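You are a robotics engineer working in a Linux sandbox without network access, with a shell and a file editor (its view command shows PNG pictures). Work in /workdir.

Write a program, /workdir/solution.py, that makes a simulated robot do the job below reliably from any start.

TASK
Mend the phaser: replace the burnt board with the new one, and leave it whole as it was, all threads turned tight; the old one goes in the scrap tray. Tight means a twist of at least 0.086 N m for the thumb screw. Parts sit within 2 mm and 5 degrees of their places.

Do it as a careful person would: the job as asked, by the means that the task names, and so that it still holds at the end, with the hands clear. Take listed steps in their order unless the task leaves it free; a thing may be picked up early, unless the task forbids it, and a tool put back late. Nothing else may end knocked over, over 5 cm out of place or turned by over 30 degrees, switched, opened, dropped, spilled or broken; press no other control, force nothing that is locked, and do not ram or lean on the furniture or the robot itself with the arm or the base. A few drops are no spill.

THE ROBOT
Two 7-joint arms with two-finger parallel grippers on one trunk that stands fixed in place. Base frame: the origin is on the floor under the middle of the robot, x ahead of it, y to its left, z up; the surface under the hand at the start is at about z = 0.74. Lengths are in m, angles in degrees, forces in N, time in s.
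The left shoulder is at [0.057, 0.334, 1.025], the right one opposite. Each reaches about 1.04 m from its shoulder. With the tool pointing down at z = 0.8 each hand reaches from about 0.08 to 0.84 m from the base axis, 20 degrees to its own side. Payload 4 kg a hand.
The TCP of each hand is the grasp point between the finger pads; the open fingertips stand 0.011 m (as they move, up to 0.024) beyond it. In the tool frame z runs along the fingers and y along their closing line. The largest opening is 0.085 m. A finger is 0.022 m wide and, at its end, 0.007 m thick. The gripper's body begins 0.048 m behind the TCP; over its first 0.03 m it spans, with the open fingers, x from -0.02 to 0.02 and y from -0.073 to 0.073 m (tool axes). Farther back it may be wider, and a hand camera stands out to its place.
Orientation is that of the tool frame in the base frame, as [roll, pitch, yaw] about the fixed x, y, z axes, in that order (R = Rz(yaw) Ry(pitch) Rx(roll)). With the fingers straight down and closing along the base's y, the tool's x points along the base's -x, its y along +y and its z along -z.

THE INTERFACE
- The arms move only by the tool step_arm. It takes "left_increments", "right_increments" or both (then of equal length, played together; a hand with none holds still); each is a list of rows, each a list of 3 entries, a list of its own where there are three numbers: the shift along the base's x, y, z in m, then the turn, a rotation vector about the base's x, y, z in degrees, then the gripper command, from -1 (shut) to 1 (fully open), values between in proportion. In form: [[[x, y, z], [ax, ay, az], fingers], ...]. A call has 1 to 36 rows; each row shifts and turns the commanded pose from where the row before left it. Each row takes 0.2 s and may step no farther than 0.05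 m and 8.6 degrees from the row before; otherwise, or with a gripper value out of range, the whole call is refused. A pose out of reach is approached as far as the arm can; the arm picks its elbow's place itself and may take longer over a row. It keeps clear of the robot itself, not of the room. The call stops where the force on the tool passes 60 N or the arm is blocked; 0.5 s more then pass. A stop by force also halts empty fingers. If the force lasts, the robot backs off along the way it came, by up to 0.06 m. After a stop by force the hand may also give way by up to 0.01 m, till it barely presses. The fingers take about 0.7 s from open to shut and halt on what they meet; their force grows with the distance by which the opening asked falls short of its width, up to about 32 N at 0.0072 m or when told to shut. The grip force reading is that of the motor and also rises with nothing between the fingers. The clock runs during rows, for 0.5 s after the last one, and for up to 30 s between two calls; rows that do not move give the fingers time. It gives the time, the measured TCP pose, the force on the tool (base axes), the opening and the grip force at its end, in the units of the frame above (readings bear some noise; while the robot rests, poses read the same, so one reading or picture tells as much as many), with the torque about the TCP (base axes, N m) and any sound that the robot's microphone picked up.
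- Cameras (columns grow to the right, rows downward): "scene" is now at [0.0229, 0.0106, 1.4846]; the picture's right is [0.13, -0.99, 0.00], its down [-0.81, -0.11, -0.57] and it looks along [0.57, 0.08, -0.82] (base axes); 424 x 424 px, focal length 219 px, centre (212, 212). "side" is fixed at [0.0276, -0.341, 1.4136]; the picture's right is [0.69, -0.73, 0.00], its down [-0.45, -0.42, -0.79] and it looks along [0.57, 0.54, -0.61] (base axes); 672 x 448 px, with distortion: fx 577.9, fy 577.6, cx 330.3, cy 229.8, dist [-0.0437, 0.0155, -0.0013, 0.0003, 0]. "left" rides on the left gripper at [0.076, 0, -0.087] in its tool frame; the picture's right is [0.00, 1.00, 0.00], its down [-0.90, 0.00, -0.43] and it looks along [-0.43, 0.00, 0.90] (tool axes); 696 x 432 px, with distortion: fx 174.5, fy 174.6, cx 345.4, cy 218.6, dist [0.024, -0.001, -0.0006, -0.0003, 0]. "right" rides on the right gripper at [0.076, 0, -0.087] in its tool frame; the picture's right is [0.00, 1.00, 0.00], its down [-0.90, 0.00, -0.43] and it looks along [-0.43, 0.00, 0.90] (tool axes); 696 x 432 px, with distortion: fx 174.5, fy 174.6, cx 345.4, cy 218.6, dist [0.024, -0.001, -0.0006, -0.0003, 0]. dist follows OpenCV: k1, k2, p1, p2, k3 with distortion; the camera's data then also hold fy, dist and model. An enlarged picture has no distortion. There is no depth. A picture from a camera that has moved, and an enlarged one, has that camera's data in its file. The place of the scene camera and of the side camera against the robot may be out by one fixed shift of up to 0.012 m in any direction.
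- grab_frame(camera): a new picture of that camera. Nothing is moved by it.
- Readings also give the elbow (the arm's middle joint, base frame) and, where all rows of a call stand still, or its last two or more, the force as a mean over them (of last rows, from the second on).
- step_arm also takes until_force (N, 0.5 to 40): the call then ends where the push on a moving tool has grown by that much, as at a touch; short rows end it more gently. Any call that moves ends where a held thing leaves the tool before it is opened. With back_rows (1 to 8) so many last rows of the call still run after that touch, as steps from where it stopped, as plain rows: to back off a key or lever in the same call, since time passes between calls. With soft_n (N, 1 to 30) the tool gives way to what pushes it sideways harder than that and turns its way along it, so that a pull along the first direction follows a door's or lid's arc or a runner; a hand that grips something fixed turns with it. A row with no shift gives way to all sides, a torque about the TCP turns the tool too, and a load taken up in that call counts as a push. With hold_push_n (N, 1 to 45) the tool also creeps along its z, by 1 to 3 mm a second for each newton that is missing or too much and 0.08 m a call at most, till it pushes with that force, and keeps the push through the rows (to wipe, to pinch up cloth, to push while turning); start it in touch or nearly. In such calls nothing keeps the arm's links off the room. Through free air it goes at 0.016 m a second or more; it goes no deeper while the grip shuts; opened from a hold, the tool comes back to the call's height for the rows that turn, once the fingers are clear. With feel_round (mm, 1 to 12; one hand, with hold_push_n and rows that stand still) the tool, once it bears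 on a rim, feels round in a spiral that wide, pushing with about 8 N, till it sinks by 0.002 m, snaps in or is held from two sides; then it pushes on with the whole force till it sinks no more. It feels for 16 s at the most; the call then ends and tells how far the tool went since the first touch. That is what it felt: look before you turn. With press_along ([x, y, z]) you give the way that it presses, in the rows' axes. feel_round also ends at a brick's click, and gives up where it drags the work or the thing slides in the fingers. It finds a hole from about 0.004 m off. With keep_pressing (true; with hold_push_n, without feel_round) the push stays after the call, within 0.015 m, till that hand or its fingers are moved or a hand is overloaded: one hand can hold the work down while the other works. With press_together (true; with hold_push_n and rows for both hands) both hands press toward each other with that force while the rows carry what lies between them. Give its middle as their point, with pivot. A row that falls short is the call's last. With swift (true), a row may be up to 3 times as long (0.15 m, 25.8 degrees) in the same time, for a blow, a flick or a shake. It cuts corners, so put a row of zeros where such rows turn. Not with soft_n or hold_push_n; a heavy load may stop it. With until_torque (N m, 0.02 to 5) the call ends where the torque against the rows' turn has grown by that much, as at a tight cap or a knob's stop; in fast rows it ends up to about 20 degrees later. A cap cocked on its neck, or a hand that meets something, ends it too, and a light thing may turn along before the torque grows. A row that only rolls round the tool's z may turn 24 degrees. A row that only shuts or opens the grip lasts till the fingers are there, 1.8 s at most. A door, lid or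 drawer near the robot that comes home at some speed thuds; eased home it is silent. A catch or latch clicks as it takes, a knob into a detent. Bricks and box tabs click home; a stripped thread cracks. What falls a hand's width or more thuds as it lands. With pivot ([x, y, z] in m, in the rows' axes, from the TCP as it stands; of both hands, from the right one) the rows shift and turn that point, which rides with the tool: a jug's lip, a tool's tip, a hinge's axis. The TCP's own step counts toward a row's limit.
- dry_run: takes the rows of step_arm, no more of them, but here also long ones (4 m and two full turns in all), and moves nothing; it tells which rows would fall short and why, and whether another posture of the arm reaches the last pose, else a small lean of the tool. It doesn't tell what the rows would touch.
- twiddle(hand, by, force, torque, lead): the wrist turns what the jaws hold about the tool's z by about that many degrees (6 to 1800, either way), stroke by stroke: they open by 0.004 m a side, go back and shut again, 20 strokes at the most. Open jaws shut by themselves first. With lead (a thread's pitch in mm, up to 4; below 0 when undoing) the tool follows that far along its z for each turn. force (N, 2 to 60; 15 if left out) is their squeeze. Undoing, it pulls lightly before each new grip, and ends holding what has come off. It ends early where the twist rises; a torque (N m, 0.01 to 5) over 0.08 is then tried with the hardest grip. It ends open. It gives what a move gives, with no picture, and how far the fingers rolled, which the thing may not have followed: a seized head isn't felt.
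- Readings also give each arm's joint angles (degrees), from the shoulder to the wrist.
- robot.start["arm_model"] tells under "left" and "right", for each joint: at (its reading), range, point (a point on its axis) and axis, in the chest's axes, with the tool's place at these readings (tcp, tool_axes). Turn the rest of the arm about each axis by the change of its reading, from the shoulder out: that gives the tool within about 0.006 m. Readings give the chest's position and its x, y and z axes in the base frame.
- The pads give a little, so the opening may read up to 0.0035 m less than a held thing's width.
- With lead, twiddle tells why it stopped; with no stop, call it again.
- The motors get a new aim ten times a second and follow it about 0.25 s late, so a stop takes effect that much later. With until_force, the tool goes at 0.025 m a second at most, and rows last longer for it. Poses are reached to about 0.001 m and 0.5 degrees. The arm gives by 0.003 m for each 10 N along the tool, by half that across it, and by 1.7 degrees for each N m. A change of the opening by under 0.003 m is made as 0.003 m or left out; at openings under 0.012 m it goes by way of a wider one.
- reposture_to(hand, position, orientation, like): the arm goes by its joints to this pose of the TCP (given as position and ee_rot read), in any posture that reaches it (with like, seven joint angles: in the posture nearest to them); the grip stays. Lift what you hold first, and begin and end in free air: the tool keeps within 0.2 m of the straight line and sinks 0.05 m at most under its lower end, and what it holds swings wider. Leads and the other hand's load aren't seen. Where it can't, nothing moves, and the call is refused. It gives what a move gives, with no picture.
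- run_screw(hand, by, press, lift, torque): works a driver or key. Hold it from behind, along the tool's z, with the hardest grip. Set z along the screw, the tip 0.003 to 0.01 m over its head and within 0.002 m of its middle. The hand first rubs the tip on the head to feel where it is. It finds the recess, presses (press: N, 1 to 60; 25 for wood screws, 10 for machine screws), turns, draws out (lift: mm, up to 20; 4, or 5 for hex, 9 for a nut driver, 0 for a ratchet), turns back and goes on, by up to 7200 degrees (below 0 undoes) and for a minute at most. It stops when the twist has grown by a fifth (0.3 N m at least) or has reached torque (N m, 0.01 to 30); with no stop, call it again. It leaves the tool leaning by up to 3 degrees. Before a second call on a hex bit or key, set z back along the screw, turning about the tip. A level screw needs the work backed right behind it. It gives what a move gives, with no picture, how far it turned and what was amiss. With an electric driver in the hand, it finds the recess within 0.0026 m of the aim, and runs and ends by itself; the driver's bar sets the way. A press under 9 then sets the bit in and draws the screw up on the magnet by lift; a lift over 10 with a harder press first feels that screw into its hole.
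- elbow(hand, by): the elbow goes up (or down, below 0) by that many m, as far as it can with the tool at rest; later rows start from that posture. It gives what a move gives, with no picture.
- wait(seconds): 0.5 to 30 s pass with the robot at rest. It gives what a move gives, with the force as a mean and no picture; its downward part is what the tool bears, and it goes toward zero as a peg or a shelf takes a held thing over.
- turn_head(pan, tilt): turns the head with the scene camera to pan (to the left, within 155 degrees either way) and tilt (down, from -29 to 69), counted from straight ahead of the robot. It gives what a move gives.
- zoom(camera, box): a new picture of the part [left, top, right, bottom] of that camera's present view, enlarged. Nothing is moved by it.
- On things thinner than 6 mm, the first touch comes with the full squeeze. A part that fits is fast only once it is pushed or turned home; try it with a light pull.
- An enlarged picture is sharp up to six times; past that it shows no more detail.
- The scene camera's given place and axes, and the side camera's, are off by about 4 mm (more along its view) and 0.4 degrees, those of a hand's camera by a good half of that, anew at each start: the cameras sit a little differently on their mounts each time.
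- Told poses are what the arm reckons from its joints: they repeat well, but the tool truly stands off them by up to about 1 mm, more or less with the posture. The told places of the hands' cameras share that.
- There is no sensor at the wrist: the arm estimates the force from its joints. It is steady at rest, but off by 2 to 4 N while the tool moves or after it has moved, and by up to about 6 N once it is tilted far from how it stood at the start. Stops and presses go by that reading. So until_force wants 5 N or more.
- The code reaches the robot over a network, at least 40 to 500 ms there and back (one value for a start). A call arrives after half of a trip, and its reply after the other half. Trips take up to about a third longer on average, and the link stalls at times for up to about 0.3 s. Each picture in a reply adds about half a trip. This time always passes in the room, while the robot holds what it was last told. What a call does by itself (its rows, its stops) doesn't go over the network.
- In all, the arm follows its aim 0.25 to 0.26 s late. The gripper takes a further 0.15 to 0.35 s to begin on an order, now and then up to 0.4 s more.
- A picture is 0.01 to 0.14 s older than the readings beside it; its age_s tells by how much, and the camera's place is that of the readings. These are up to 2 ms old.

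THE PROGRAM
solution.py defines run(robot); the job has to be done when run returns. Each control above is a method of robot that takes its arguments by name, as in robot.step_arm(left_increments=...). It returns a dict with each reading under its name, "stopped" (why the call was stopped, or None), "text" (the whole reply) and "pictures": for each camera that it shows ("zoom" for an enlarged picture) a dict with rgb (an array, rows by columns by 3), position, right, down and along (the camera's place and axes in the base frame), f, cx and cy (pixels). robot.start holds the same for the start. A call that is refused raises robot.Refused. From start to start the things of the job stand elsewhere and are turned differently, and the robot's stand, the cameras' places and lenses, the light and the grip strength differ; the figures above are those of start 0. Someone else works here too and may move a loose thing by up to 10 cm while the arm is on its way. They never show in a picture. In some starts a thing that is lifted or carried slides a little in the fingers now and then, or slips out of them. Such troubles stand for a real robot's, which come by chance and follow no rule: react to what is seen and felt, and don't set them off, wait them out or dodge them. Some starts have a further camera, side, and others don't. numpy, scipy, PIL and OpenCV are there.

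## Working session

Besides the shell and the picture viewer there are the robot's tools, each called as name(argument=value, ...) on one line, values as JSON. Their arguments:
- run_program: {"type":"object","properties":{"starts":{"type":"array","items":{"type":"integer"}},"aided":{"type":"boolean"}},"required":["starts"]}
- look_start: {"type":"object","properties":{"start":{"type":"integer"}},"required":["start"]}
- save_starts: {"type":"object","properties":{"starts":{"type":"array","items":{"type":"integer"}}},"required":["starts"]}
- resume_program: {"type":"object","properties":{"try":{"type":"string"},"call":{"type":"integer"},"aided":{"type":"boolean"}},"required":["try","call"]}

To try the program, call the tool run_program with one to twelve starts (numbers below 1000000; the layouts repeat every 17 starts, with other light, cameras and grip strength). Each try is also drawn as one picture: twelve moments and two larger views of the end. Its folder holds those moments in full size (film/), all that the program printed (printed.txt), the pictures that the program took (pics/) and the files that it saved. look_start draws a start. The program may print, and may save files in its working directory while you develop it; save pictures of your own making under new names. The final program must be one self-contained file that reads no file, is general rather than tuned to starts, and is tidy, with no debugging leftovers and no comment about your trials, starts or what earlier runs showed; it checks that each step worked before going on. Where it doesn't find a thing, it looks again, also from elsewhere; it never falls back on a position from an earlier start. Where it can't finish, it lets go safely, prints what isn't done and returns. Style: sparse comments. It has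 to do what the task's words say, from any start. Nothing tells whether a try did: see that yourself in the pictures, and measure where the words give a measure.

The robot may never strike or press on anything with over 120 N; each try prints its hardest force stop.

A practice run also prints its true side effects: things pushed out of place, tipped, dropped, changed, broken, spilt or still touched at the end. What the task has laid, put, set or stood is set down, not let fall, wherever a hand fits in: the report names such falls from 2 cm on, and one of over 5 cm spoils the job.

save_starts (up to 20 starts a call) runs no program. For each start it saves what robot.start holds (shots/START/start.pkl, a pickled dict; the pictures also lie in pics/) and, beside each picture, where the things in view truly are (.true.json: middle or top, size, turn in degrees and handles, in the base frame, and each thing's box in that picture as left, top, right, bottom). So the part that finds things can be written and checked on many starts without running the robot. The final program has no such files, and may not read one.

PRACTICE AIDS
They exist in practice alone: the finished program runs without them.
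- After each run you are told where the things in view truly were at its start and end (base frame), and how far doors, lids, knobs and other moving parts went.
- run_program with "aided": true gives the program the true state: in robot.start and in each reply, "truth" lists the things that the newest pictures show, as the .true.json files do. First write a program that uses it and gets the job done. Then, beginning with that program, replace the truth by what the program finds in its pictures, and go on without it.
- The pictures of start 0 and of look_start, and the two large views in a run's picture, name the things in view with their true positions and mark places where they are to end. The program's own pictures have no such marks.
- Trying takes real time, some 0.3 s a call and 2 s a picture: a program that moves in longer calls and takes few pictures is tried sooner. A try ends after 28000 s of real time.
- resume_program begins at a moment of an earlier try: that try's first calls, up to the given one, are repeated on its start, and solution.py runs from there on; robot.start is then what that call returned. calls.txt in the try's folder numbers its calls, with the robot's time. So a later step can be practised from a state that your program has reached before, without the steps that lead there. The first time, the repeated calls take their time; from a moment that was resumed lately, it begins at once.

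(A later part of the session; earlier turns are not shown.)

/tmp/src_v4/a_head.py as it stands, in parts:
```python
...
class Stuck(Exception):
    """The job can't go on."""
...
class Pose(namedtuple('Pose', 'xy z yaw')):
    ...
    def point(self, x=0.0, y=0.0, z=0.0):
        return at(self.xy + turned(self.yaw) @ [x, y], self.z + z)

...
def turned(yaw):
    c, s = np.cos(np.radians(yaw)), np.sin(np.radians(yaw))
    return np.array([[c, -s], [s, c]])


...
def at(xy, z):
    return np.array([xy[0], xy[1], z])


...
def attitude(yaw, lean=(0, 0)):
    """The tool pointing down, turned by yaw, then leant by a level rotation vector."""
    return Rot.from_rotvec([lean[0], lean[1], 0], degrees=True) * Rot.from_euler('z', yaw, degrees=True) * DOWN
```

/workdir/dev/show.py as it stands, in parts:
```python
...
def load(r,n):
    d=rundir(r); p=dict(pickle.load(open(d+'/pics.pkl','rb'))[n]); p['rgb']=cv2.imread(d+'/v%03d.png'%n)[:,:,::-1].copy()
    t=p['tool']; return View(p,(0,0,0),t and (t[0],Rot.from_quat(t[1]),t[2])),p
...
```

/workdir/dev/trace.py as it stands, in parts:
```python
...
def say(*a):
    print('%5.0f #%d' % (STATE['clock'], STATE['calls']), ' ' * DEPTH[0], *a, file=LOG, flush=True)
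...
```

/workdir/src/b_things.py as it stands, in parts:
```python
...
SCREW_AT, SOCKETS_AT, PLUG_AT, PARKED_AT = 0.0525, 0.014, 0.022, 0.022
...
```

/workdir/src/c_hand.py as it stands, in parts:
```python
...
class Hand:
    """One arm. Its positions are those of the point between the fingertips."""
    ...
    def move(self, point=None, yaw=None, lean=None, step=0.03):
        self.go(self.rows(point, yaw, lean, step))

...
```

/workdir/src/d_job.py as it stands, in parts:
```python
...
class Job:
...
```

```bash
cd /workdir; awk '/=== STEP 4/{on=1} on' runs/055_start68/log.txt | cut -c1-330 | sed -n 1,70p; awk '$1>=188 && $1<=212' runs/055_start68/calls.txt | cut -c1-220
```

```text
  494 #177  === STEP 4 scrapping the burnt board
  494 #177  scrap_burnt_board 
  495 #178   pull_burnt_board  R
  495 #178    see_case  R
  497 #180        T v17 back 459 201 748 y0 t0; new 582 253 752 y213 t0; thumb 505 -107 759 y181 t0; thumb 505 -152 759 y178 t0; burnt 550 54 792 y0 t0; phaser 550 40 783 y0 t0; screw 505 -130 749 y0 t0
  497 #180     fit v17 244 <549.9 40.4 807.5 y0.4> q0.77 from <549.8 40.6 807.5 y0.0>
  497 #180    -> v17
  497 #180    fit v17 130 <550.6 54.4 788.5 y0.4> q0.54 from <549.8 54.4 788.5 y0.4>
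  497 #180    fit v17 130 <550.8 26.6 788.5 y0.4> q0.39 from <550.0 26.4 788.5 y0.4>
  497 #180    pick  R burnt board <549.8 54.4 788.5 y0.4> 0.4006 [0.0000 -0.0000]
  502 #183     * r {'until_force': 8} [549.5  54.6 791.5] [-179.8, -0.1, -179.9] F [-0.4, -3.4, 0.8] w 0.0279 
  506 #187     settled [0.5 0.2 0.2] lean [ 0. -0.] yaw 0.4 J [20, 63, -46, 61, 42, 72, 119]
  508 #188    -> True
  508 #188    unplug 
  508 #188     brace 
  516 #191      * l {'until_force': 6} [552.1 120.1 823.2] [-178.9, -61.4, -90.1] F [-1.7, 4.6, -2.5] w 0.0 stopped in row 4 (left hand): the force on the tool changed 
  531 #206     press l 22 n 15 dpos [ -0.6   5.1 -40.1] daim [ -2.8   2.3 -45. ] F [-1.6  6.9  6.6]
  534 #208        T v18 back 459 201 748 y0 t0; new 582 253 752 y213 t0; thumb 505 -107 759 y181 t0; thumb 505 -152 759 y178 t0; burnt 551 53 807 y0 t0; phaser 551 39 792 y0 t9; screw 505 -130 749 y0 t0
  534 #208     fit v18 244 <548.9 36.5 807.5 y-1.4> q0.22 from <549.9 40.4 807.5 y0.4>
  542 #214     press l 28 n 5 dpos [-0.  -0.6  0.3] daim [ -0.5   4.2 -15. ] F [-1.6  0.2 30.7]
  544 #216        T v19 back 459 201 748 y0 t0; new 582 253 752 y213 t0; thumb 505 -107 759 y181 t0; thumb 505 -152 759 y178 t0; burnt 551 52 807 y0 t0; phaser 551 38 797 y0 t2; screw 505 -130 749 y0 t0
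  544 #216     fit v19 244 <550.0 42.5 807.5 y-0.7> q0.27 from <549.9 40.4 807.5 y0.4>
  548 #218     press l 34 n 1 dpos [0. 0. 0.] daim [-0.8  0.1 -3. ] F [-0.5 -0.2 35.1]
  550 #220        T v20 back 459 201 748 y0 t0; new 582 253 752 y213 t0; thumb 505 -107 759 y181 t0; thumb 505 -152 759 y178 t0; burnt 551 53 808 y0 t2; phaser 551 38 799 y0 t3; screw 505 -130 749 y0 t0
  550 #220     fit v20 244 <550.5 43.6 807.5 y-0.7> q0.24 from <549.9 40.4 807.5 y0.4>
  553 #221     unbrace 
  562 #225  <run_path>.Stuck: a board doesn't come out of its sockets
  562 #225  withdraw 
  564 #226   * r {'until_force': 6} [551.6  52.9 797.2] [-179.9, -0.5, 179.3] F [-2.5, -3.0, 1.0] w 0.0183 stopped in row 4 (right hand): the force on the tool changed
188 507.8 s step_arm
189 512.4 s step_arm
190 514.3 s step_arm
191 515.6 s step_arm
192 516.6 s step_arm
193 517.6 s step_arm
194 518.6 s step_arm
195 519.7 s step_arm
196 520.7 s step_arm
197 521.7 s step_arm
198 522.8 s step_arm
199 523.8 s step_arm
200 524.8 s step_arm
201 525.8 s step_arm
202 526.8 s step_arm
203 527.8 s step_arm
204 528.9 s step_arm
205 529.9 s step_arm
206 530.9 s step_arm
207 533.5 s step_arm
208 533.6 s zoom
209 536.4 s step_arm
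210 537.4 s step_arm
211 538.4 s step_arm
212 539.4 s step_arm
```

```bash
cd /workdir; cat src/b_things.py; cat dev/build.py
```

```text
# Heights are those of the pedal's rim, the plate's top, a board's top face and a screw head's underside.
RIM = TABLE + 0.0675
PLATE_ON, PLATE_DOWN = RIM + 0.004, TABLE + 0.0062
BOARD_IN, BOARD_DOWN = RIM - 0.019, TABLE + 0.0085
BLOCK_TOP, TRAY_FLOOR = TABLE + 0.018, TABLE + 0.004
SCREW_AT, SOCKETS_AT, PLUG_AT, PARKED_AT = 0.0525, 0.014, 0.022, 0.022
HEAD_TOP, SHANK, THREAD, PITCH = 0.0135, 0.009, 0.0045, 0.0007

PAD = rectangle(0.0337, 0.0435, 0.0085, corner=0.003)
PAD_ENDS = PAD[PAD[:, 3] == 0]
HOLE = circle(0.00255, 0, count=16)
LID = rectangle(0.058, 0.118, 0, corner=0.005, step=0.003)
BARE_LID = np.vstack([slab(0.058, 0.118, 0.004, corner=0.005, step=0.003), *pair(HOLE, SCREW_AT)])
LOOSE_LID = np.vstack([BARE_LID, PAD_ENDS])
CLOSED = np.vstack([LID[np.abs(LID[:, 0]) > 0.013], PAD_ENDS])
CASE = np.vstack([LID, rectangle(0.0529, 0.1129, 0, corner=0.003, step=0.003), *pair(circle(0.0019, 0, count=16), SCREW_AT)])
SOCKETS = np.vstack([rectangle(0.0205, 0.0049, -0.0208, corner=0.0008, y=SOCKETS_AT + PLUG_AT, step=0.001),
                     rectangle(0.0115, 0.0049, -0.0208, corner=0.0008, y=SOCKETS_AT - PLUG_AT, step=0.001)])
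BOARD = rectangle(0.044, 0.058, 0, step=0.0015)
DRILLED = np.vstack([rectangle(0.044, 0.084, 0), rectangle(0.044, 0.084, -0.018, 1), *pair(HOLE, PARKED_AT)])


def spot_plates(plan):
    found = []
    for pad in plan.blobs(plan.dark(0.05) & ~plan.orange, 0.006):
        if 0.034 < pad.long < 0.06 and 0.026 < pad.short < 0.052 and pad.fill > 0.7:
            ends = [min(plan.share(plan.orange, pad.xy + turned(pad.yaw + turn) @ [0, side * 0.038], 0, 0.008)
                        for side in (-1, 1)) for turn in (0, 90)]
            if max(ends) > 0.4:
                found.append(pad._replace(yaw=wrap(pad.yaw + 90 * np.argmax(ends), 180)))
    return found


def spot_pedals(plan):
    """Plates with the wooden jig round them rather than the white of a card."""
    return [pad for pad in spot_plates(plan) if plan.share(plan.wood, pad.xy, 0.04, 0.08) > 0.12
            and plan.share(~plan.wood & (plan.light > np.percentile(plan.light[plan.orange], 90)), pad.xy, 0.07, 0.1) < 0.4]


def spot_blocks(plan):
    return [b for b in plan.blobs(plan.wood, 0.004) if 0.076 < b.long < 0.098 and 0.03 < b.short < 0.068 and b.fill > 0.55]


def spot_trays(plan):
    """Red trays, placed by their near side, since the fingers may hide the far one."""
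    return [b._replace(xy=b.xy + turned(b.yaw) @ [max(0.104 - b.short, 0) / 2, 0])
            for b in plan.blobs(plan.red, 0.004) if 0.1 < b.long < 0.16 and 0.055 < b.short < 0.14]


def spot_new_boards(plan):
    return [cap for cap in plan.blobs(plan.red | plan.orange, 0.004) if 0.012 < cap.short and cap.long < 0.036
            and plan.share(plan.green, cap.xy, 0.013, 0.024) > 0.12]


def spot_burnt_boards(plan):
    """Rusty caps with a little green left near them."""
    rust = plan.seen & (np.abs(plan.warm - 0.33) < 0.16) & (np.abs(plan.yellow - 0.15) < 0.09) & (plan.warm > plan.yellow + 0.04)
    rust = cv2.medianBlur(rust.astype(np.uint8), int(0.003 / plan.cell) | 1)
    return [cap for cap in plan.blobs(rust, 0.005) if 0.011 < cap.short and cap.long < 0.032
            and plan.share(plan.green, cap.xy, 0.02, 0.036) > 0.01]


def spot_scrap(plan):
    """Boards with the tray's red all round them."""
    return [b for b in plan.blobs(plan.seen & ~plan.red, 0.004) if 0.05 < b.long < 0.07 and 0.036 < b.short < 0.058
            and plan.share(plan.red, b.xy, 0.03, 0.04) > 0.5]


def spot_plate_undersides(plan):
    """Orange frames round a panel of bare metal."""
    frames = plan.blobs(cv2.dilate(plan.orange.astype(np.uint8), None), 0)
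    return [b for b in frames if 0.11 < b.long < 0.13 and 0.052 < b.short < 0.072
            and all(plan.share(plan.orange, b.xy + turned(b.yaw) @ [0, y], 0, 0.012) < 0.2 for y in (-0.03, 0, 0.03))]


def spot_board_undersides(plan, colour):
    return [b for b in plan.blobs(colour, 0.003) if 0.05 < b.long < 0.068 and 0.04 < b.short < 0.056 and b.fill > 0.7
            and plan.share(colour, b.xy, 0, 0.01) > 0.8]


# grip and top: the heights of the fingertips and of the handle's top over the thing's own; hang: how far it reaches below that
Grasp = namedtuple('Grasp', 'opening width grip top hang radius')
BY_HEAD = Grasp(0.027, 0.0165, 0.002, HEAD_TOP, SHANK, 0.01)
BY_PAD = Grasp(0.06, 0.044, 0.002, 0.009, 0.0065, 0.066)
BY_CAP = Grasp(0.028, 0.018, 0.0035, 0.0155, 0.0085, 0.037)
EDGE_GRIP = 0.0075  # how far the fingertips reach past a thing that is held by its edges

# down: its height on the table; level: how far above that its spotted part lies; half: how much a close look takes in
Thing = namedtuple('Thing', 'name outline spot down level half grasp')
PEDAL = Thing('pedal', CLOSED, spot_plates, PLATE_ON, 0.007, 0.08, None)
BLOCK = Thing('screw block', DRILLED, spot_blocks, BLOCK_TOP, -0.004, 0.07, None)
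TRAY = Thing('scrap tray', None, spot_trays, TRAY_FLOOR, 0.012, 0.2, None)
SCREW = Thing('thumb screw', None, None, BLOCK_TOP, 0.0, 0.04, BY_HEAD)
PLATE = Thing('back plate', LOOSE_LID, spot_plates, PLATE_DOWN, 0.007, 0.08, BY_PAD)
NEW_BOARD = Thing('new board', BOARD, spot_new_boards, BOARD_DOWN, 0.01, 0.06, BY_CAP)
BURNT_BOARD = Thing('burnt board', BOARD, spot_burnt_boards, BOARD_DOWN, 0.012, 0.06, BY_CAP)
SCRAP = BURNT_BOARD._replace(spot=spot_scrap, down=TRAY_FLOOR + BY_CAP.hang, level=0.0)


def upturned(thing, outline, thickness, width, spotter):
    """The same thing standing on its handle, to be taken by its long edges."""
    grasp = Grasp(width + 0.012, width, -EDGE_GRIP - thickness, 0.007, thickness + thing.grasp.top, thing.grasp.radius)
    return thing._replace(outline=outline, spot=spotter, down=TABLE + grasp.hang, level=0.0, grasp=grasp)


SIDES = {thing.name: (thing, upturned(thing, *underside)) for thing, *underside in (
    (PLATE, BARE_LID, 0.004, 0.058, spot_plate_undersides),
    (NEW_BOARD, BOARD, 0.0016, 0.044, lambda plan: spot_board_undersides(plan, plan.green)),
    (BURNT_BOARD, BOARD, 0.0016, 0.044, lambda plan: spot_board_undersides(plan, plan.olive)))}


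def spot(view, thing, guess, within):
    """The rough pose of the thing that lies nearest to a guess, or None."""
    cell = max(0.0006, np.linalg.norm(guess.point() - view.position) / view.focal[0] * 0.7)
    found = thing.spot(Plan(view, guess.xy, within + 0.08, guess.z + thing.level, cell))
    blob = min((b for b in found if apart(b.xy, guess.xy) < within), key=lambda b: apart(b.xy, guess.xy), default=None)
    return blob and Pose(blob.xy, guess.z, blob.yaw)


def triangulate(views, thing, guess):
    """The rough pose of a thing at the height where two views agree on it, or None."""
    pairs = [[spot(view, thing, guess._replace(z=z), 0.1) for view in views] for z in np.arange(TABLE + 0.001, RIM + 0.02, 0.004)]
    agreed = [(apart(a.xy, b.xy), a._replace(xy=(a.xy + b.xy) / 2)) for a, b in pairs if a and b and apart(a.xy, b.xy) < 0.012]
    return min(agreed, key=lambda pair: pair[0])[1] if agreed else None


def measure(view, thing, guess, rise=0.0):
    """The exact pose of a thing in a close view, or None."""
    rough = spot(view, thing, guess, 0.04)
    if rough is None or thing.outline is None:
        return rough
    if thing.outline is BOARD:
        rough = max((align(view, BOARD, rough._replace(yaw=yaw), 0.004, 4, 0) for yaw in range(-90, 90, 9)), key=lambda r: r[1])[0]
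    elif thing is BLOCK:
        rough = align(view, DRILLED, rough, 0.009, 4, 0)[0]
    pose, share = fit(view, thing.outline, rough, 0.003, 2, rise)
    return pose if share > (0.35 if thing is PEDAL else 0.5) else None


def long_end(view, board):
    """The board's pose with y toward the long one of its two white plug marks, or None if they can't be told apart."""
    def marked(pose):
        lines = [(side * x, PLUG_AT + y, 0, 1) for side in (-1, 1) for x in (0.008, 0.009, 0.01) for y in (-0.0021, 0.0021)]
        lines += [(side * x, end * PLUG_AT + y, 1, 0) for side in (-1, 1) for x, end in ((0.011, 1), (0.006, -1))
                  for y in (-0.001, 0, 0.001)]
        across = np.array([-0.001, 0.001, -0.0003, 0, 0.0003])
        red = view.sample(np.array([[pose.point(x + t * dx, y + t * dy) for t in across] for x, y, dx, dy in lines]))[..., 0]
        return np.clip(red[:, 2:].max(1) - red[:, :2].max(1), 0, 0.3).mean()

    flipped = board._replace(yaw=wrap(board.yaw + 180))
    lead = marked(board) - marked(flipped)
    return None if abs(lead) < 0.06 else board if lead > 0 else flipped


def measure_head(view, guess, within=0.004):
    """The pose of an upright screw, known by the flat disc inside its head's knurled ring, or None."""
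    plan = Plan(view, guess.xy, within + 0.0084, guess.z + HEAD_TOP, 0.00015)
    slopes = np.gradient(cv2.GaussianBlur(plan.logs, (0, 0), 1), axis=(0, 1))
    rough = np.tanh(np.linalg.norm(np.concatenate(slopes, -1), axis=-1) / 0.04)
    radius = np.hypot(*np.mgrid[-56:57, -56:57]) * plan.cell
    ring, inside, disc = (cv2.filter2D(rough, -1, mask / mask.sum())[56:-56, 56:-56]
                          for mask in (abs(radius - 0.0077) < 0.0004, abs(radius - 0.0067) < 0.0003, radius < 0.007))
    score = ring - 0.7 * inside - 0.5 * disc
    best = np.unravel_index(score.argmax(), score.shape)
    return guess._replace(xy=plan.grid[56:, 56:][best][:2]) if score[best] > 0.42 else None


def measure_near(view, thing, guess):
    """The pose of a thing that should lie within a few millimetres of a guess, or None."""
    if thing is SCREW:
        # A screw slides along its length, which shows as a shift toward the camera.
        head, sight = measure_head(view, guess), view.position - guess.point(z=HEAD_TOP)
        if head is None:
            return None
        slide = sight * ((guess.xy - head.xy) @ sight[:2]) / (sight[:2] @ sight[:2])
        return Pose(head.xy + slide[:2], head.z + slide[2], head.yaw)
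    pose, share = fit(view, thing.outline, guess, 0.004, 6, 0.002 * (thing is PLATE))
    return pose._replace(z=guess.z) if share > 0.35 else None
# build.py [final] | [resume RUN STEP] [stop N] [extra FILE]
import sys,pickle,glob
a=sys.argv[1:]; s=''.join(open(f'/workdir/src/{f}.py').read() for f in ('a_head','b_see','b_things','c_hand','d_job'))
if 'final' not in a:
    s+=open('/workdir/dev/trace.py').read()
    if 'resume' in a:
        i=a.index('resume'); d=glob.glob('/workdir/runs/'+a[i+1]+'*')[0]; r=pickle.load(open(d+'/saved.pkl','rb'))[int(a[i+2])]
        s+='RESUME = %r\n'%r; print('resume',d.split('/')[-1],'call',r['calls'])
    if 'stop' in a: s+='STOP = %s\n'%a[a.index('stop')+1]
    if 'extra' in a: s+=open(a[a.index('extra')+1]).read()
open('/workdir/solution.py','w').write(s); compile(s,'solution.py','exec')
```

```bash
cd /workdir; cat dev/trace.py; grep -h -A6 'brace $' runs/05[2-4]_start68/log.txt | cut -c1-250; ls runs/055_start68 runs/055_start68/film | head -50
```

```text
# ---- development tracing
import pickle, functools, traceback, sys
np.set_printoptions(precision=1, suppress=True, linewidth=250)
LOG = open('log.txt', 'w'); DEPTH = [0]; STATE = dict(clock=0, truth=[], n=0, calls=0); PICS = []
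def say(*a):
    print('%5.0f #%d' % (STATE['clock'], STATE['calls']), ' ' * DEPTH[0], *a, file=LOG, flush=True)
def brief(x):
    if isinstance(x, Pose): return '<%.1f %.1f %.1f y%.1f>' % (*x.xy * 1000, x.z * 1000, x.yaw)
    if isinstance(x, Hand): return x.side[0].upper()
    if isinstance(x, Thing): return x.name
    if isinstance(x, View): return 'v%s' % getattr(x, 'n', '?')
    if isinstance(x, (Grasp, Job)): return ''
    if isinstance(x, np.ndarray): return '' if x.ndim > 1 else '[' + ' '.join('%.4f' % v for v in x) + ']'
    if isinstance(x, (tuple, list)): return '(' + ' '.join(brief(v) for v in x[:6]) + ')'
    if isinstance(x, float): return '%.4g' % x
    if callable(x): return getattr(x, '__name__', '')
    return str(x)
def tr():
    return '; '.join('%s %s y%.0f t%.0f' % (t['name'].split()[0], ' '.join('%.0f' % (c * 1000) for c in t['centre']), t['yaw'] + 90, t.get('tilt', 0)) for t in STATE['truth']
        if 'centre' in t and t['name'] in ('back plate', 'new board', 'burnt board', 'thumb screw', 'phaser pedal', 'screw block'))
class Spy:
    def __init__(s, robot): s.r = robot; s.Refused = robot.Refused; s.start = robot.start
    def __getattr__(s, name):
        def call(**k):
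            r = getattr(s.r, name)(**k); STATE['calls'] += 1
            STATE['clock'] = r.get('clock', STATE['clock'])
            if r.get('pictures') and 'truth' in r: STATE['truth'] = r['truth']['things'] if isinstance(r['truth'], dict) else r['truth']
            if name == 'zoom' and STATE['calls'] < 10: say('zoom keys', list(r))
            opts = {a: b for a, b in k.items() if 'increments' not in a}
            if name == 'twiddle' or (name == 'step_arm' and (opts or r.get('stopped') or 'heard' in r['text'])):
                side = k.get('hand') or ('left' if 'left_increments' in k else 'right')
                std = ('clock', 'left_', 'right_', 'chest', 'head pan', 'right joints', 'left joints')
                extra = ' | '.join(l[:60] if 'changed by as much' in l else l[:330] for l in r['text'].split('\n') if not l.startswith(std))
                say('*', side[0], opts, np.array(r[side + '_position']) * 1000 - [0, 0, 24], r[side + '_ee_rot'], 'F', r[side + '_wrist_force'], 'w', r[side + '_width'], extra)
            return r
        return call
def traced(f, name, quiet=False):
    @functools.wraps(f)
    def g(*a, **k):
        if not quiet: say(name, *[brief(x) for x in a])
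        DEPTH[0] += 1
        try: r = f(*a, **k)
        except Lost as e: say('LOST in', name, brief(e.args)); raise
        finally: DEPTH[0] -= 1
        if quiet: say(name, *[brief(x) for x in a], '->', brief(r))
        elif r is not None: say('->', brief(r))
        return r
    return g
for _n, _f in list(vars(Job).items()):
    if callable(_f) and _n not in ('__init__', 'other', 'park', 'travel', 'hover', 'nearer', 'steps', 'screw_hand', 'plate_hand', 'board_grips', 'overview', 'patiently', 'release', 'carry'): setattr(Job, _n, traced(_f, _n))
_fit = fit
def fit(view, outline, pose, *a, **k):
    p, q = _fit(view, outline, pose, *a, **k)
    say('fit', brief(view), len(outline), brief(p), 'q%.2f' % q, 'from', brief(pose))
    if hasattr(view, 'n'): PICS[view.n]['fits'].append((outline, tuple(pose), tuple(p), q))
    return p, q
_mh = measure_head
def measure_head(view, guess, *a):
    p = _mh(view, guess, *a); say('head', brief(view), brief(p), 'from', brief(guess))
    if p and hasattr(view, 'n'): PICS[view.n]['fits'].append((circle(0.0074, HEAD_TOP), tuple(guess), tuple(p), 1))
    return p
_spot, _tri = spot, triangulate
def triangulate(*a):
    global spot
    t, spot = spot, _spot
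    try: r = _tri(*a)
    finally: spot = t
    say('triangulate', brief(a), '->', brief(r)); return r
spot = traced(spot, 'spot', True); camera_error = traced(camera_error, 'camera_error', True)
def keep(v):
    v.n = len(PICS); cv2.imwrite('v%03d.png' % v.n, v.rgb[:, :, ::-1])
    PICS.append(dict(position=v.position, right=v.axes[0], down=v.axes[1], along=v.axes[2], f=v.focal[0], fy=v.focal[1], cx=v.centre[0], cy=v.centre[1], dist=v.dist,
        tool=v.tool and (v.tool[0], v.tool[1].as_quat(), v.tool[2]), truth=STATE['truth'], fits=[]))
    if STATE['truth']: say('   T v%d' % v.n, tr())
    return v
_look, _over, _settle = Hand.look, Job.overview, Hand.settle
Hand.look = lambda s, *a, **k: keep(_look(s, *a, **k))
Job.overview = lambda s, *a, **k: keep(_over(s, *a, **k))
def settle(s, p):
    _settle(s, p); say('settled', (s.pos - p) * 1000, 'lean', s.lean, 'yaw %.1f' % s.yaw, 'J', [round(x) for x in s.reply[s.side + '_joint angles']])
Hand.settle = settle
_move = Hand.move
def move(s, *a, **k):
    _move(s, *a, **k)
    if k.get('step') == 0.001: say('pressed', s.pos * 1000, 'aim', s.aim * 1000, 'F', s.reply[s.side + '_wrist_force'])
Hand.move = move
_press = Hand.press
def press(s, *a, **k):
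    p0, a0, n = s.pos.copy(), s.aim.copy(), STATE['calls']; _press(s, *a, **k)
    say('press', s.side[0], a[0], 'n', STATE['calls'] - n, 'dpos', (s.pos - p0) * 1000, 'daim', (s.aim - a0) * 1000, 'F', s.force)
Hand.press = press
SAVED = {}
def snapshot(job):
    return dict(job={k: v for k, v in vars(job).items() if k not in ('robot', 'hands', 'left', 'right')},
        hands=[{k: v for k, v in vars(h).items() if k not in ('robot', 'wide', 'reply')} for h in job.hands])
def plain(x):
    if isinstance(x, Held): return ('raw', None)
    if isinstance(x, Pose): return ('Pose', [x.xy.tolist(), float(x.z), float(x.yaw)])
    if isinstance(x, Rot): return ('Rot', x.as_quat().tolist())
    if isinstance(x, np.ndarray): return ('arr', x.tolist())
    if isinstance(x, dict): return ('dict', [(k, plain(v)) for k, v in x.items()])
    if isinstance(x, (tuple, list)): return (type(x).__name__ if type(x) in (tuple, list) else 'tuple', [plain(v) for v in x])
    if isinstance(x, (np.floating, np.integer, np.bool_)): return ('raw', x.item())
    return ('raw', x if x is None or isinstance(x, (int, float, str, bool)) else None)
def unplain(p):
    k, v = p
    return {'Pose': lambda: Pose(np.array(v[0]), v[1], v[2]), 'Rot': lambda: Rot.from_quat(v), 'arr': lambda: np.array(v), 'dict': lambda: {a: unplain(b) for a, b in v},
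        'tuple': lambda: tuple(map(unplain, v)), 'list': lambda: list(map(unplain, v)), 'raw': lambda: v}[k]()
_steps = Job.steps
RESUME = None; STOP = None
def steps(job):
    S = _steps(job)
    if RESUME:
        st = unplain(RESUME['state']); vars(job).update(st['job']); STATE['calls'] += RESUME['calls']
        for h, d in zip(job.hands, st['hands']): vars(h).update(d)
    return [(s[0], i, *s) for i, s in enumerate(S) if not (RESUME and i < RESUME['step']) and not (STOP is not None and i >= STOP)]
Job.steps = steps
_pat = Job.patiently
def patiently(job, *a):
    if isinstance(a[0], int):
        SAVED[a[0]] = dict(step=a[0], calls=STATE['calls'], state=plain(snapshot(job))); STATE['step'] = a[0]; say('=== STEP', a[0], a[1]); a = a[2:]
    try: return _pat(job, *a)
    except Exception: say(traceback.format_exc().split('\n')[-2]); raise
Job.patiently = patiently
_run = run
def run(robot):
    try: _run(Spy(robot)); print('ran through at %.0f s' % STATE['clock'])
    except Exception as e:
        say(traceback.format_exc()); print('EXC', repr(e)[:200])
    finally:
        pickle.dump(PICS, open('pics.pkl', 'wb')); pickle.dump(SAVED, open('saved.pkl', 'wb'))
  486 #241  unbrace 
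  494 #245  withdraw 
--
  342 #119     brace 
  351 #122      * l {'until_force': 6} [549.1 103.3 805.3] [-179.8, -59.8, -89.8] F [-0.5, 0.2, -1.1] w 0.0 stopped in row 7 (left hand): the force on the tool changed 
  356 #127     press l 22 n 5 dpos [-0.   0.1 -0.1] daim [ -1.3   1.  -15. ] F [-2.   2.4 24.9]
  358 #128     * r {} [550.1  53.9 808.4] [179.9, -0.2, -179.6] F [-0.2, -0.8, 0.6] w 0.018 heard: pop
  358 #128     pulled [550.   53.9 808.4] [-0.2 -0.8  0.6] L [0.549, 0.1035, 0.8288] [-2.0, 2.5, 25.0]
  358 #129        T v1 back 396 43 748 y0 t0; new 582 253 752 y213 t0; thumb 505 -107 759 y181 t0; thumb 505 -152 759 y178 t0; burnt 550 54 808 y0 t0; phaser 550 40 783 y0 t0; screw 505 -130 749 y0 t0
  358 #129     fit v1 244 <550.3 40.1 807.5 y0.1> q0.66 from <550.1 39.9 807.5 y0.4>
  358 #129     unbrace 
  368 #133   carry_to  R scrap tray 0 0.0085 0.04
  371 #135       T v2 back 396 43 748 y0 t0; new 582 253 752 y213 t0; thumb 505 -107 759 y181 t0; thumb 505 -152 759 y178 t0; burnt 601 -155 796 y0 t0; screw 505 -130 749 y0 t0
  371 #135    spot v2 scrap tray <600.9 -154.5 744.0 y0.0> 0.04 -> <609.6 -142.0 744.0 y-0.4>
  371 #135   -> <609.6 -142.0 752.5 y0.0>
  371 #135   set_down  R <609.6 -142.0 752.5 y0.0>
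  377 #138    * r {'until_force': 6} [ 610.8 -142.5  756. ] [179.9, -0.2, 180.0] F [-2.7, -1.7, 0.7] w 0.018 stopped in row 10 (right hand): the force on the tool change
runs/055_start68:
calls.txt
film
film.png
log.txt
pics
pics.pkl
printed.txt
saved.pkl
solution.py
v000.png
v001.png
v002.png
v003.png
v004.png
v005.png
v006.png
v007.png
v008.png
v009.png
v010.png
v011.png
v012.png
v013.png
v014.png
v015.png
v016.png
v017.png
v018.png
v019.png
v020.png

runs/055_start68/film:
00_293s.png
01_312s.png
02_330s.png
03_371s.png
04_374s.png
05_377s.png
06_395s.png
07_396s.png
08_446s.png
09_499s.png
10_526s.png
11_571s.png
```

View /workdir/runs/055_start68/film/10_526s.png

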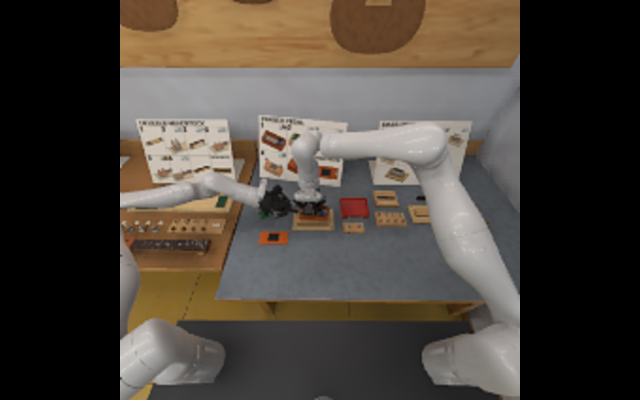

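```bash
cd /workdir; grep -n -E "settled|STEP|turn_over|DROP" runs/055_start68/log.txt | cut -c1-200 | head -30; grep -E "settled" runs/053_start68/log.txt | cut -c1-200 | head
```

```text
1:  297 #88  === STEP 3 taking the plate off
13:  326 #103    settled [-0.1 -0.7 -0.3] lean [ 0. -0.] yaw 0.5 J [18, 60, -45, 63, 40, 72, 120]
16:  330 #105    DROP back plate -0.052 0 0.096 0
39:  393 #133   turn_over  back plate back plate
56:  409 #148     settled [-0.1 -0.1  0. ] lean [ 0. -0.] yaw -112.4 J [61, 50, 27, 91, -29, 46, 46]
78:  494 #177  === STEP 4 scrapping the burnt board
89:  506 #187     settled [0.5 0.2 0.2] lean [ 0. -0.] yaw 0.4 J [20, 63, -46, 61, 42, 72, 119]
  341 #118     settled [ 0.5 -0.6  0.2] lean [ 0. -0.] yaw 0.4 J [20, 62, -44, 61, 40, 71, 120]
```

```bash
cd /workdir; cat > /tmp/xj.py <<'EOF'
_go = Hand.go
def go(s, rows):
    _go(s, rows)
    std = ('clock', 'left_', 'right_', 'chest', 'head pan', 'right joints', 'left joints')
    extra = ' | '.join(l[:200] for l in s.reply['text'].split('\n') if not l.startswith(std))
    say('go', s.side[0], 'miss', (s.pos - s.aim) * 1000, 'J', [round(x) for x in s.reply[s.side + '_joint angles']], 'E', s.reply[s.side + '_elbow'], extra)
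Hand.go = go
EOF
python dev/build.py resume 055_start68 4 stop 5 extra /tmp/xj.py; cat /tmp/fp.txt
```

```text
resume 055_start68 call 177
```

resume_program(try="055_start68", call=177, aided=true)

```text
start 68: the program ran to its end; ended at 573 s after 57 calls; force stops 0; side effects: none; picture: runs/056_start68/film.png
truly, at the start (base frame, m): back plate middle [0.55, 0.04, 0.813], turned -90.0 degrees; new board middle [0.582, 0.253, 0.752], turned 123.0 degrees; thumb screw middle [0.55, 0.093, 0.813], turned -90.0 degrees; thumb screw middle [0.55, -0.013, 0.813], turned -90.0 degrees; scrap top [0.612, -0.143, 0.744], turned -90.0 degrees; pole piece middle [0.532, -0.246, 0.759], turned -90.0 degrees; pole piece middle [0.568, -0.246, 0.759], turned -90.0 degrees; pole piece middle [0.532, -0.278, 0.759], turned -90.0 degrees; pole piece middle [0.568, -0.278, 0.759], turned -90.0 degrees; pole piece middle [0.532, -0.31, 0.759], turned -90.0 degrees; screw block middle [0.505, -0.13, 0.749], turned -90.0 degrees; pole piece middle [0.568, -0.31, 0.759], turned -90.0 degrees; pole block middle [0.55, -0.294, 0.748], turned -90.0 degrees; pole piece middle [0.532, -0.342, 0.759], turned -90.0 degrees; pole piece middle [0.568, -0.342, 0.759], turned -90.0 degrees; scrap tray middle [0.612, -0.143, 0.751], turned -90.0 degrees
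truly, at the end (base frame, m): back plate middle [0.459, 0.201, 0.748], turned -90.0 degrees; new board middle [0.582, 0.253, 0.752], turned 123.0 degrees; thumb screw middle [0.505, -0.107, 0.759], turned 91.0 degrees; thumb screw middle [0.505, -0.152, 0.759], turned 88.0 degrees; burnt board middle [0.551, 0.053, 0.792], turned -90.0 degrees; scrap top [0.612, -0.143, 0.744], turned -90.0 degrees; pole piece middle [0.532, -0.342, 0.759], turned -90.0 degrees; pole piece middle [0.532, -0.31, 0.759], turned -90.0 degrees; pole piece middle [0.532, -0.278, 0.759], turned -90.0 degrees; bone top nut middle [0.515, 0.451, 0.753], turned 0.0 degrees; bush nut middle [0.495, 0.499, 0.752], turned -39.0 degrees; pole piece middle [0.532, -0.246, 0.759], turned -90.0 degrees; pole piece middle [0.568, -0.342, 0.759], turned -90.0 degrees; pole piece middle [0.568, -0.31, 0.759], turned -90.0 degrees; pole block middle [0.55, -0.294, 0.748], turned -90.0 degrees; pole piece middle [0.568, -0.278, 0.759], turned -90.0 degrees
Stopped: a board doesn't come out of its sockets. Not done: scrapping the burnt board.
ran through at 573 s
```

```bash
cd /workdir; grep -E "go l|\* l|press l" runs/056_start68/log.txt | cut -c1-260 | head -12; python - <<'EOF'
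import pickle,glob
p=glob.glob('/workdir/shots/*/start.pkl')[0]
s=pickle.load(open(p,'rb'))
for j in s['arm_model']['left']['joints'] if 'joints' in s['arm_model']['left'] else s['arm_model']['left']: print(j)
EOF
```

```text
  515 #193      go l miss [ 0.   0.4 -0.8] J [-51, 84, -85, 93, 29, 52, 71] E [0.3139, 0.6621, 1.0748] 
  517 #194      go l miss [ 2.5 14.7 11.7] J [-44, 88, -80, 96, 33, 40, 70] E [0.3529, 0.631, 1.05] 
  518 #195      * l {'until_force': 6} [551.7 120.  823.9] [-178.9, -61.1, -90.3] F [-1.8, 3.7, -2.6] w 0.0 stopped in row 3 (left hand): the force on the tool changed 
  519 #196     go l miss [ 0.  -1.3  0.2] J [-45, 88, -80, 96, 33, 40, 70] E [0.3519, 0.6331, 1.0441] 
  520 #197     go l miss [ 0.8 -1.8  0.3] J [-44, 88, -80, 96, 33, 40, 71] E [0.3531, 0.6319, 1.042] 
  521 #198     go l miss [ 0.2 -1.8  0.6] J [-44, 89, -80, 96, 33, 40, 71] E [0.352, 0.6331, 1.0411] 
  522 #199     go l miss [ 0.5 -1.4  0.7] J [-44, 89, -79, 96, 33, 40, 71] E [0.3529, 0.6319, 1.038] 
  523 #200     go l miss [ 1.3 -1.6  0.7] J [-44, 89, -79, 96, 33, 40, 71] E [0.3528, 0.6319, 1.0369] 
  524 #201     go l miss [ 0.5 -1.4  0.7] J [-45, 90, -79, 96, 34, 39, 71] E [0.352, 0.633, 1.0349] 
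  525 #202     go l miss [ 0.3 -1.3  0.4] J [-45, 90, -79, 96, 34, 39, 72] E [0.352, 0.633, 1.032] 
  526 #203     go l miss [ 0.3 -1.2  0.3] J [-45, 90, -78, 96, 34, 39, 72] E [0.352, 0.6329, 1.0301] 
  527 #204     go l miss [ 1.1 -1.2  0.2] J [-44, 90, -78, 96, 34, 39, 72] E [0.3531, 0.6321, 1.0281] 
at
range
point
axis
slides
tcp
tool_axes
```

```bash
cd /workdir; python - <<'EOF'
import pickle,glob
p=glob.glob('/workdir/shots/*/start.pkl')[0]
s=pickle.load(open(p,'rb'))
print(s['arm_model']['left']['range'], s['arm_model']['left']['at'])
EOF
cat >> /tmp/xj.py <<'EOF'
_play = Hand.play
def play(s, rows, **k):
    if s.side == 'left' and len(rows) <= 36 and STATE['calls'] < 196: say('dry', s.robot.dry_run(left_increments=rows)['text'][:600])
    r = _play(s, rows, **k)
    if s.side == 'left' and STATE['calls'] < 200: say(s.reply['text'])
    return r
Hand.play = play
EOF
python dev/build.py resume 055_start68 4 stop 5 extra /tmp/xj.py
```

```text
[[-175.0, 175.0], [-126.0, 126.0], [-175.0, 175.0], [2.0, 145.0], [-175.0, 175.0], [-117.0, 117.0], [-175.0, 175.0]] [0.38, 13.37, -29.17, 81.85, 6.47, 86.47, 150.7]
resume 055_start68 call 177
```

resume_program(try="055_start68", call=177, aided=true)

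```text
start 68: the program ran to its end; ended at 552 s after 43 calls; force stops 0; side effects: none; picture: runs/057_start68/film.png
truly, at the start (base frame, m): back plate middle [0.55, 0.04, 0.813], turned -90.0 degrees; new board middle [0.582, 0.253, 0.752], turned 123.0 degrees; thumb screw middle [0.55, 0.093, 0.813], turned -90.0 degrees; thumb screw middle [0.55, -0.013, 0.813], turned -90.0 degrees; scrap top [0.612, -0.143, 0.744], turned -90.0 degrees; pole piece middle [0.532, -0.246, 0.759], turned -90.0 degrees; pole piece middle [0.568, -0.246, 0.759], turned -90.0 degrees; pole piece middle [0.532, -0.278, 0.759], turned -90.0 degrees; pole piece middle [0.568, -0.278, 0.759], turned -90.0 degrees; pole piece middle [0.532, -0.31, 0.759], turned -90.0 degrees; screw block middle [0.505, -0.13, 0.749], turned -90.0 degrees; pole piece middle [0.568, -0.31, 0.759], turned -90.0 degrees; pole block middle [0.55, -0.294, 0.748], turned -90.0 degrees; pole piece middle [0.532, -0.342, 0.759], turned -90.0 degrees; pole piece middle [0.568, -0.342, 0.759], turned -90.0 degrees; scrap tray middle [0.612, -0.143, 0.751], turned -90.0 degrees
truly, at the end (base frame, m): back plate middle [0.459, 0.201, 0.748], turned -90.0 degrees; new board middle [0.582, 0.253, 0.752], turned 123.0 degrees; thumb screw middle [0.505, -0.107, 0.759], turned 91.0 degrees; thumb screw middle [0.505, -0.152, 0.759], turned 88.0 degrees; burnt board middle [0.609, -0.142, 0.756], turned -90.0 degrees; scrap top [0.612, -0.143, 0.744], turned -90.0 degrees; pole piece middle [0.532, -0.342, 0.759], turned -90.0 degrees; pole piece middle [0.532, -0.31, 0.759], turned -90.0 degrees; bone top nut middle [0.515, 0.451, 0.753], turned 0.0 degrees; pole piece middle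 [0.532, -0.278, 0.759], turned -90.0 degrees; bush nut middle [0.495, 0.499, 0.752], turned -39.0 degrees; pole piece middle [0.532, -0.246, 0.759], turned -90.0 degrees; pole piece middle [0.568, -0.342, 0.759], turned -90.0 degrees; pole piece middle [0.568, -0.31, 0.759], turned -90.0 degrees; pole block middle [0.55, -0.294, 0.748], turned -90.0 degrees; pole piece middle [0.568, -0.278, 0.759], turned -90.0 degrees
ran through at 552 s
```

```bash
cd /workdir; sed -n '/brace $/,/press l/p' runs/057_start68/log.txt | grep -v -E "^(right|chest|head|left_(mom|grasp|width|ee))" | cut -c1-420 | head -50
```

```text
  507 #189     brace 
  507 #190      dry every row is in reach
  512 #191      clock: 511.8
left_position: [0.5491, 0.1849, 0.897]
left_wrist_force: [0.2, -0.4, -4.0]
left_joint angles: [-51.1, 84.2, -85.1, 93.3, 29.3, 51.5, 70.9]
left_elbow: [0.3139, 0.662, 1.073]
left joints allow a turn about the tool's z of: [130.0, -320.0]
  512 #191      go l miss [ 0.   0.7 -0.5] J [-51, 84, -85, 93, 29, 52, 71] E [0.3139, 0.662, 1.073] 
  512 #192      dry every row is in reach
  514 #193      clock: 513.8
left_position: [0.5485, 0.1044, 0.8344]
left_wrist_force: [-1.9, 2.2, -7.3]
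left_joint angles: [-42.5, 88.5, -78.8, 95.8, 33.4, 38.7, 69.5]
left_elbow: [0.3631, 0.6211, 1.0419]
left joints allow a turn about the tool's z of: [130.0, -320.0]
  514 #193      go l miss [-1.2  0.1 -3. ] J [-42, 88, -79, 96, 33, 39, 70] E [0.3631, 0.6211, 1.0419] 
  514 #194      dry every row is in reach
  516 #195      * l {'until_force': 6} [550.2 104.1 805.6] [-179.9, -60.0, -89.8] F [-0.4, 0.4, -1.5] w 0.0 stopped in row 7 (left hand): the force on the tool changed 
  516 #195      clock: 515.9
left_position: [0.5502, 0.1041, 0.8296]
left_wrist_force: [-0.4, 0.4, -1.5]
left_joint angles: [-42.2, 88.4, -78.2, 95.8, 33.6, 38.2, 69.6]
left_elbow: [0.3639, 0.62, 1.0431]
left joints allow a turn about the tool's z of: [130.0, -320.0]
stopped in row 7 (left hand): the force on the tool changed by as much as was asked; the commanded pose now lies on the row's line, as far along as the tool got
  516 #196     dry every row is in reach
  517 #197     clock: 517.1
left_position: [0.5501, 0.1041, 0.8295]
left_wrist_force: [0.1, 0.7, 3.1]
left_joint angles: [-42.4, 88.6, -78.2, 96.0, 33.7, 37.9, 69.7]
left_elbow: [0.3631, 0.621, 1.041]
left joints allow a turn about the tool's z of: [130.0, -320.0]
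  517 #197     go l miss [ 0.2 -0.2  3. ] J [-42, 89, -78, 96, 34, 38, 70] E [0.3631, 0.621, 1.041] 
  518 #198     clock: 518.1
left_position: [0.5501, 0.1042, 0.8293]
left_wrist_force: [-0.4, -0.1, 8.0]
left_joint angles: [-42.5, 89.0, -78.4, 95.9, 33.7, 37.9, 70.1]
left_elbow: [0.3628, 0.6222, 1.039]
left joints allow a turn about the tool's z of: [130.0, -320.0]
  518 #198     go l miss [ 0.1 -0.6  5.9] J [-42, 89, -78, 96, 34, 38, 70] E [0.3628, 0.6222, 1.039] 
  519 #199     clock: 519.1
left_position: [0.5501, 0.1043, 0.8292]
left_wrist_force: [-1.3, 0.5, 13.1]
left_joint angles: [-42.6, 89.2, -78.4, 95.9, 33.7, 37.9, 70.4]
left_elbow: [0.3619, 0.6229, 1.0371]
left joints allow a turn about the tool's z of: [130.0, -320.0]
  519 #199     go l miss [ 0.3 -0.5  8.9] J [-43, 89, -78, 96, 34, 38, 70] E [0.3619, 0.6229, 1.0371] 
  520 #200     go l miss [ 0.9 -0.7 11.9] J [-43, 90, -78, 96, 34, 38, 71] E [0.3621, 0.623, 1.0349] 
  521 #201     go l miss [ 1.9 -0.8 14.8] J [-43, 90, -79, 96, 34, 38, 71] E [0.3608, 0.6239, 1.0331] 
```

```bash
cd /workdir; cat > /tmp/xd.py <<'EOF'
def brace(self):
    hand, end = self.left, turned(self.pedal.yaw)[:, 1]
    hand.opening = 0
    for angle in (60, 65, 70, 75):
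        yaw, lean = self.pedal.yaw + 90, -angle * turned(self.pedal.yaw)[:, 0]
        press = self.pedal.point(0, SCREW_AT - 0.001) + attitude(yaw, lean).apply([0.011, 0, 0.003])
        hand.move(press + at(0.08 * end, 0.07), yaw, lean, step=0.04)
        hand.move(press + at(0.04 * end, 0.03), step=0.01)
        for up in (0.02, 0.01, 0.0):
            keep = hand.aim.copy(), hand.aim_rot
            rows = hand.rows(press + at(0.02 * end, up), step=1) + hand.rows(press + at(-0.0399 * end, up), step=0.002)
            hand.aim, hand.aim_rot = keep
            say('dry', angle, up, len(rows), hand.robot.dry_run(left_increments=rows)['text'][:500])
        say('J', hand.reply['left_joint angles'], hand.reply['left_elbow'])
        hand.move(press + at(0.08 * end, 0.07))
    raise Stuck('x')
Job.brace = brace
EOF
python dev/build.py resume 055_start68 4 stop 5 extra /tmp/xd.py
```

```text
resume 055_start68 call 177
```

resume_program(try="055_start68", call=177, aided=true)

```text
start 68: the program ran to its end; ended at 542 s after 43 calls; force stops 0; side effects: none; picture: runs/058_start68/film.png
truly, at the start (base frame, m): back plate middle [0.55, 0.04, 0.813], turned -90.0 degrees; new board middle [0.582, 0.253, 0.752], turned 123.0 degrees; thumb screw middle [0.55, 0.093, 0.813], turned -90.0 degrees; thumb screw middle [0.55, -0.013, 0.813], turned -90.0 degrees; scrap top [0.612, -0.143, 0.744], turned -90.0 degrees; pole piece middle [0.532, -0.246, 0.759], turned -90.0 degrees; pole piece middle [0.568, -0.246, 0.759], turned -90.0 degrees; pole piece middle [0.532, -0.278, 0.759], turned -90.0 degrees; pole piece middle [0.568, -0.278, 0.759], turned -90.0 degrees; pole piece middle [0.532, -0.31, 0.759], turned -90.0 degrees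; screw block middle [0.505, -0.13, 0.749], turned -90.0 degrees; pole piece middle [0.568, -0.31, 0.759], turned -90.0 degrees; pole block middle [0.55, -0.294, 0.748], turned -90.0 degrees; pole piece middle [0.532, -0.342, 0.759], turned -90.0 degrees; pole piece middle [0.568, -0.342, 0.759], turned -90.0 degrees; scrap tray middle [0.612, -0.143, 0.751], turned -90.0 degrees
truly, at the end (base frame, m): back plate middle [0.459, 0.201, 0.748], turned -90.0 degrees; new board middle [0.582, 0.253, 0.752], turned 123.0 degrees; thumb screw middle [0.505, -0.107, 0.759], turned 91.0 degrees; thumb screw middle [0.505, -0.152, 0.759], turned 88.0 degrees; burnt board middle [0.55, 0.054, 0.792], turned -90.0 degrees; scrap top [0.612, -0.143, 0.744], turned -90.0 degrees; pole piece middle [0.532, -0.342, 0.759], turned -90.0 degrees; pole piece middle [0.532, -0.31, 0.759], turned -90.0 degrees; bone top nut middle [0.515, 0.451, 0.753], turned 0.0 degrees; pole piece middle [0.532, -0.278, 0.759], turned -90.0 degrees; bush nut middle [0.495, 0.499, 0.752], turned -39.0 degrees; pole piece middle [0.532, -0.246, 0.759], turned -90.0 degrees; pole piece middle [0.568, -0.342, 0.759], turned -90.0 degrees; pole piece middle [0.568, -0.31, 0.759], turned -90.0 degrees; pole block middle [0.55, -0.294, 0.748], turned -90.0 degrees; pole piece middle [0.568, -0.278, 0.759], turned -90.0 degrees
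Stopped: x. Not done: scrapping the burnt board.
ran through at 542 s
```

```bash
cd /workdir; grep -E " dry| J " runs/058_start68/log.txt | cut -c1-520; cat /tmp/fp.txt
```

```text
  506 #188     settled [-0.   0.2  0. ] lean [ 0. -0.] yaw 0.4 J [20, 62, -45, 62, 42, 71, 119]
  514 #192     dry 60 0.02 31 every row is in reach
  514 #193     dry 60 0.01 31 every row is in reach
  514 #194     dry 60 0.0 31 every row is in reach
  514 #194     J [-46.9, 86.6, -81.2, 95.4, 32.1, 44.0, 70.3] [0.3392, 0.6439, 1.0559]
  518 #198     dry 65 0.02 31 every row is in reach
  518 #199     dry 65 0.01 31 every row is in reach
  518 #200     dry 65 0.0 31 every row is in reach
  518 #200     J [-48.5, 91.3, -82.4, 94.6, 30.3, 44.8, 74.7] [0.3309, 0.6521, 1.022]
  523 #204     dry 70 0.02 31 every row is in reach
  523 #205     dry 70 0.01 31 every row is in reach
  523 #206     dry 70 0.0 31 every row is in reach
  523 #206     J [-49.8, 96.5, -84.3, 93.5, 29.6, 46.4, 78.1] [0.3219, 0.6569, 0.9831]
  528 #210     dry 75 0.02 31 every row is in reach
  528 #211     dry 75 0.01 31 every row is in reach
  528 #212     dry 75 0.0 31 every row is in reach
  528 #212     J [-50.7, 101.5, -86.0, 92.0, 28.9, 48.2, 81.2] [0.3127, 0.6569, 0.9469]
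```

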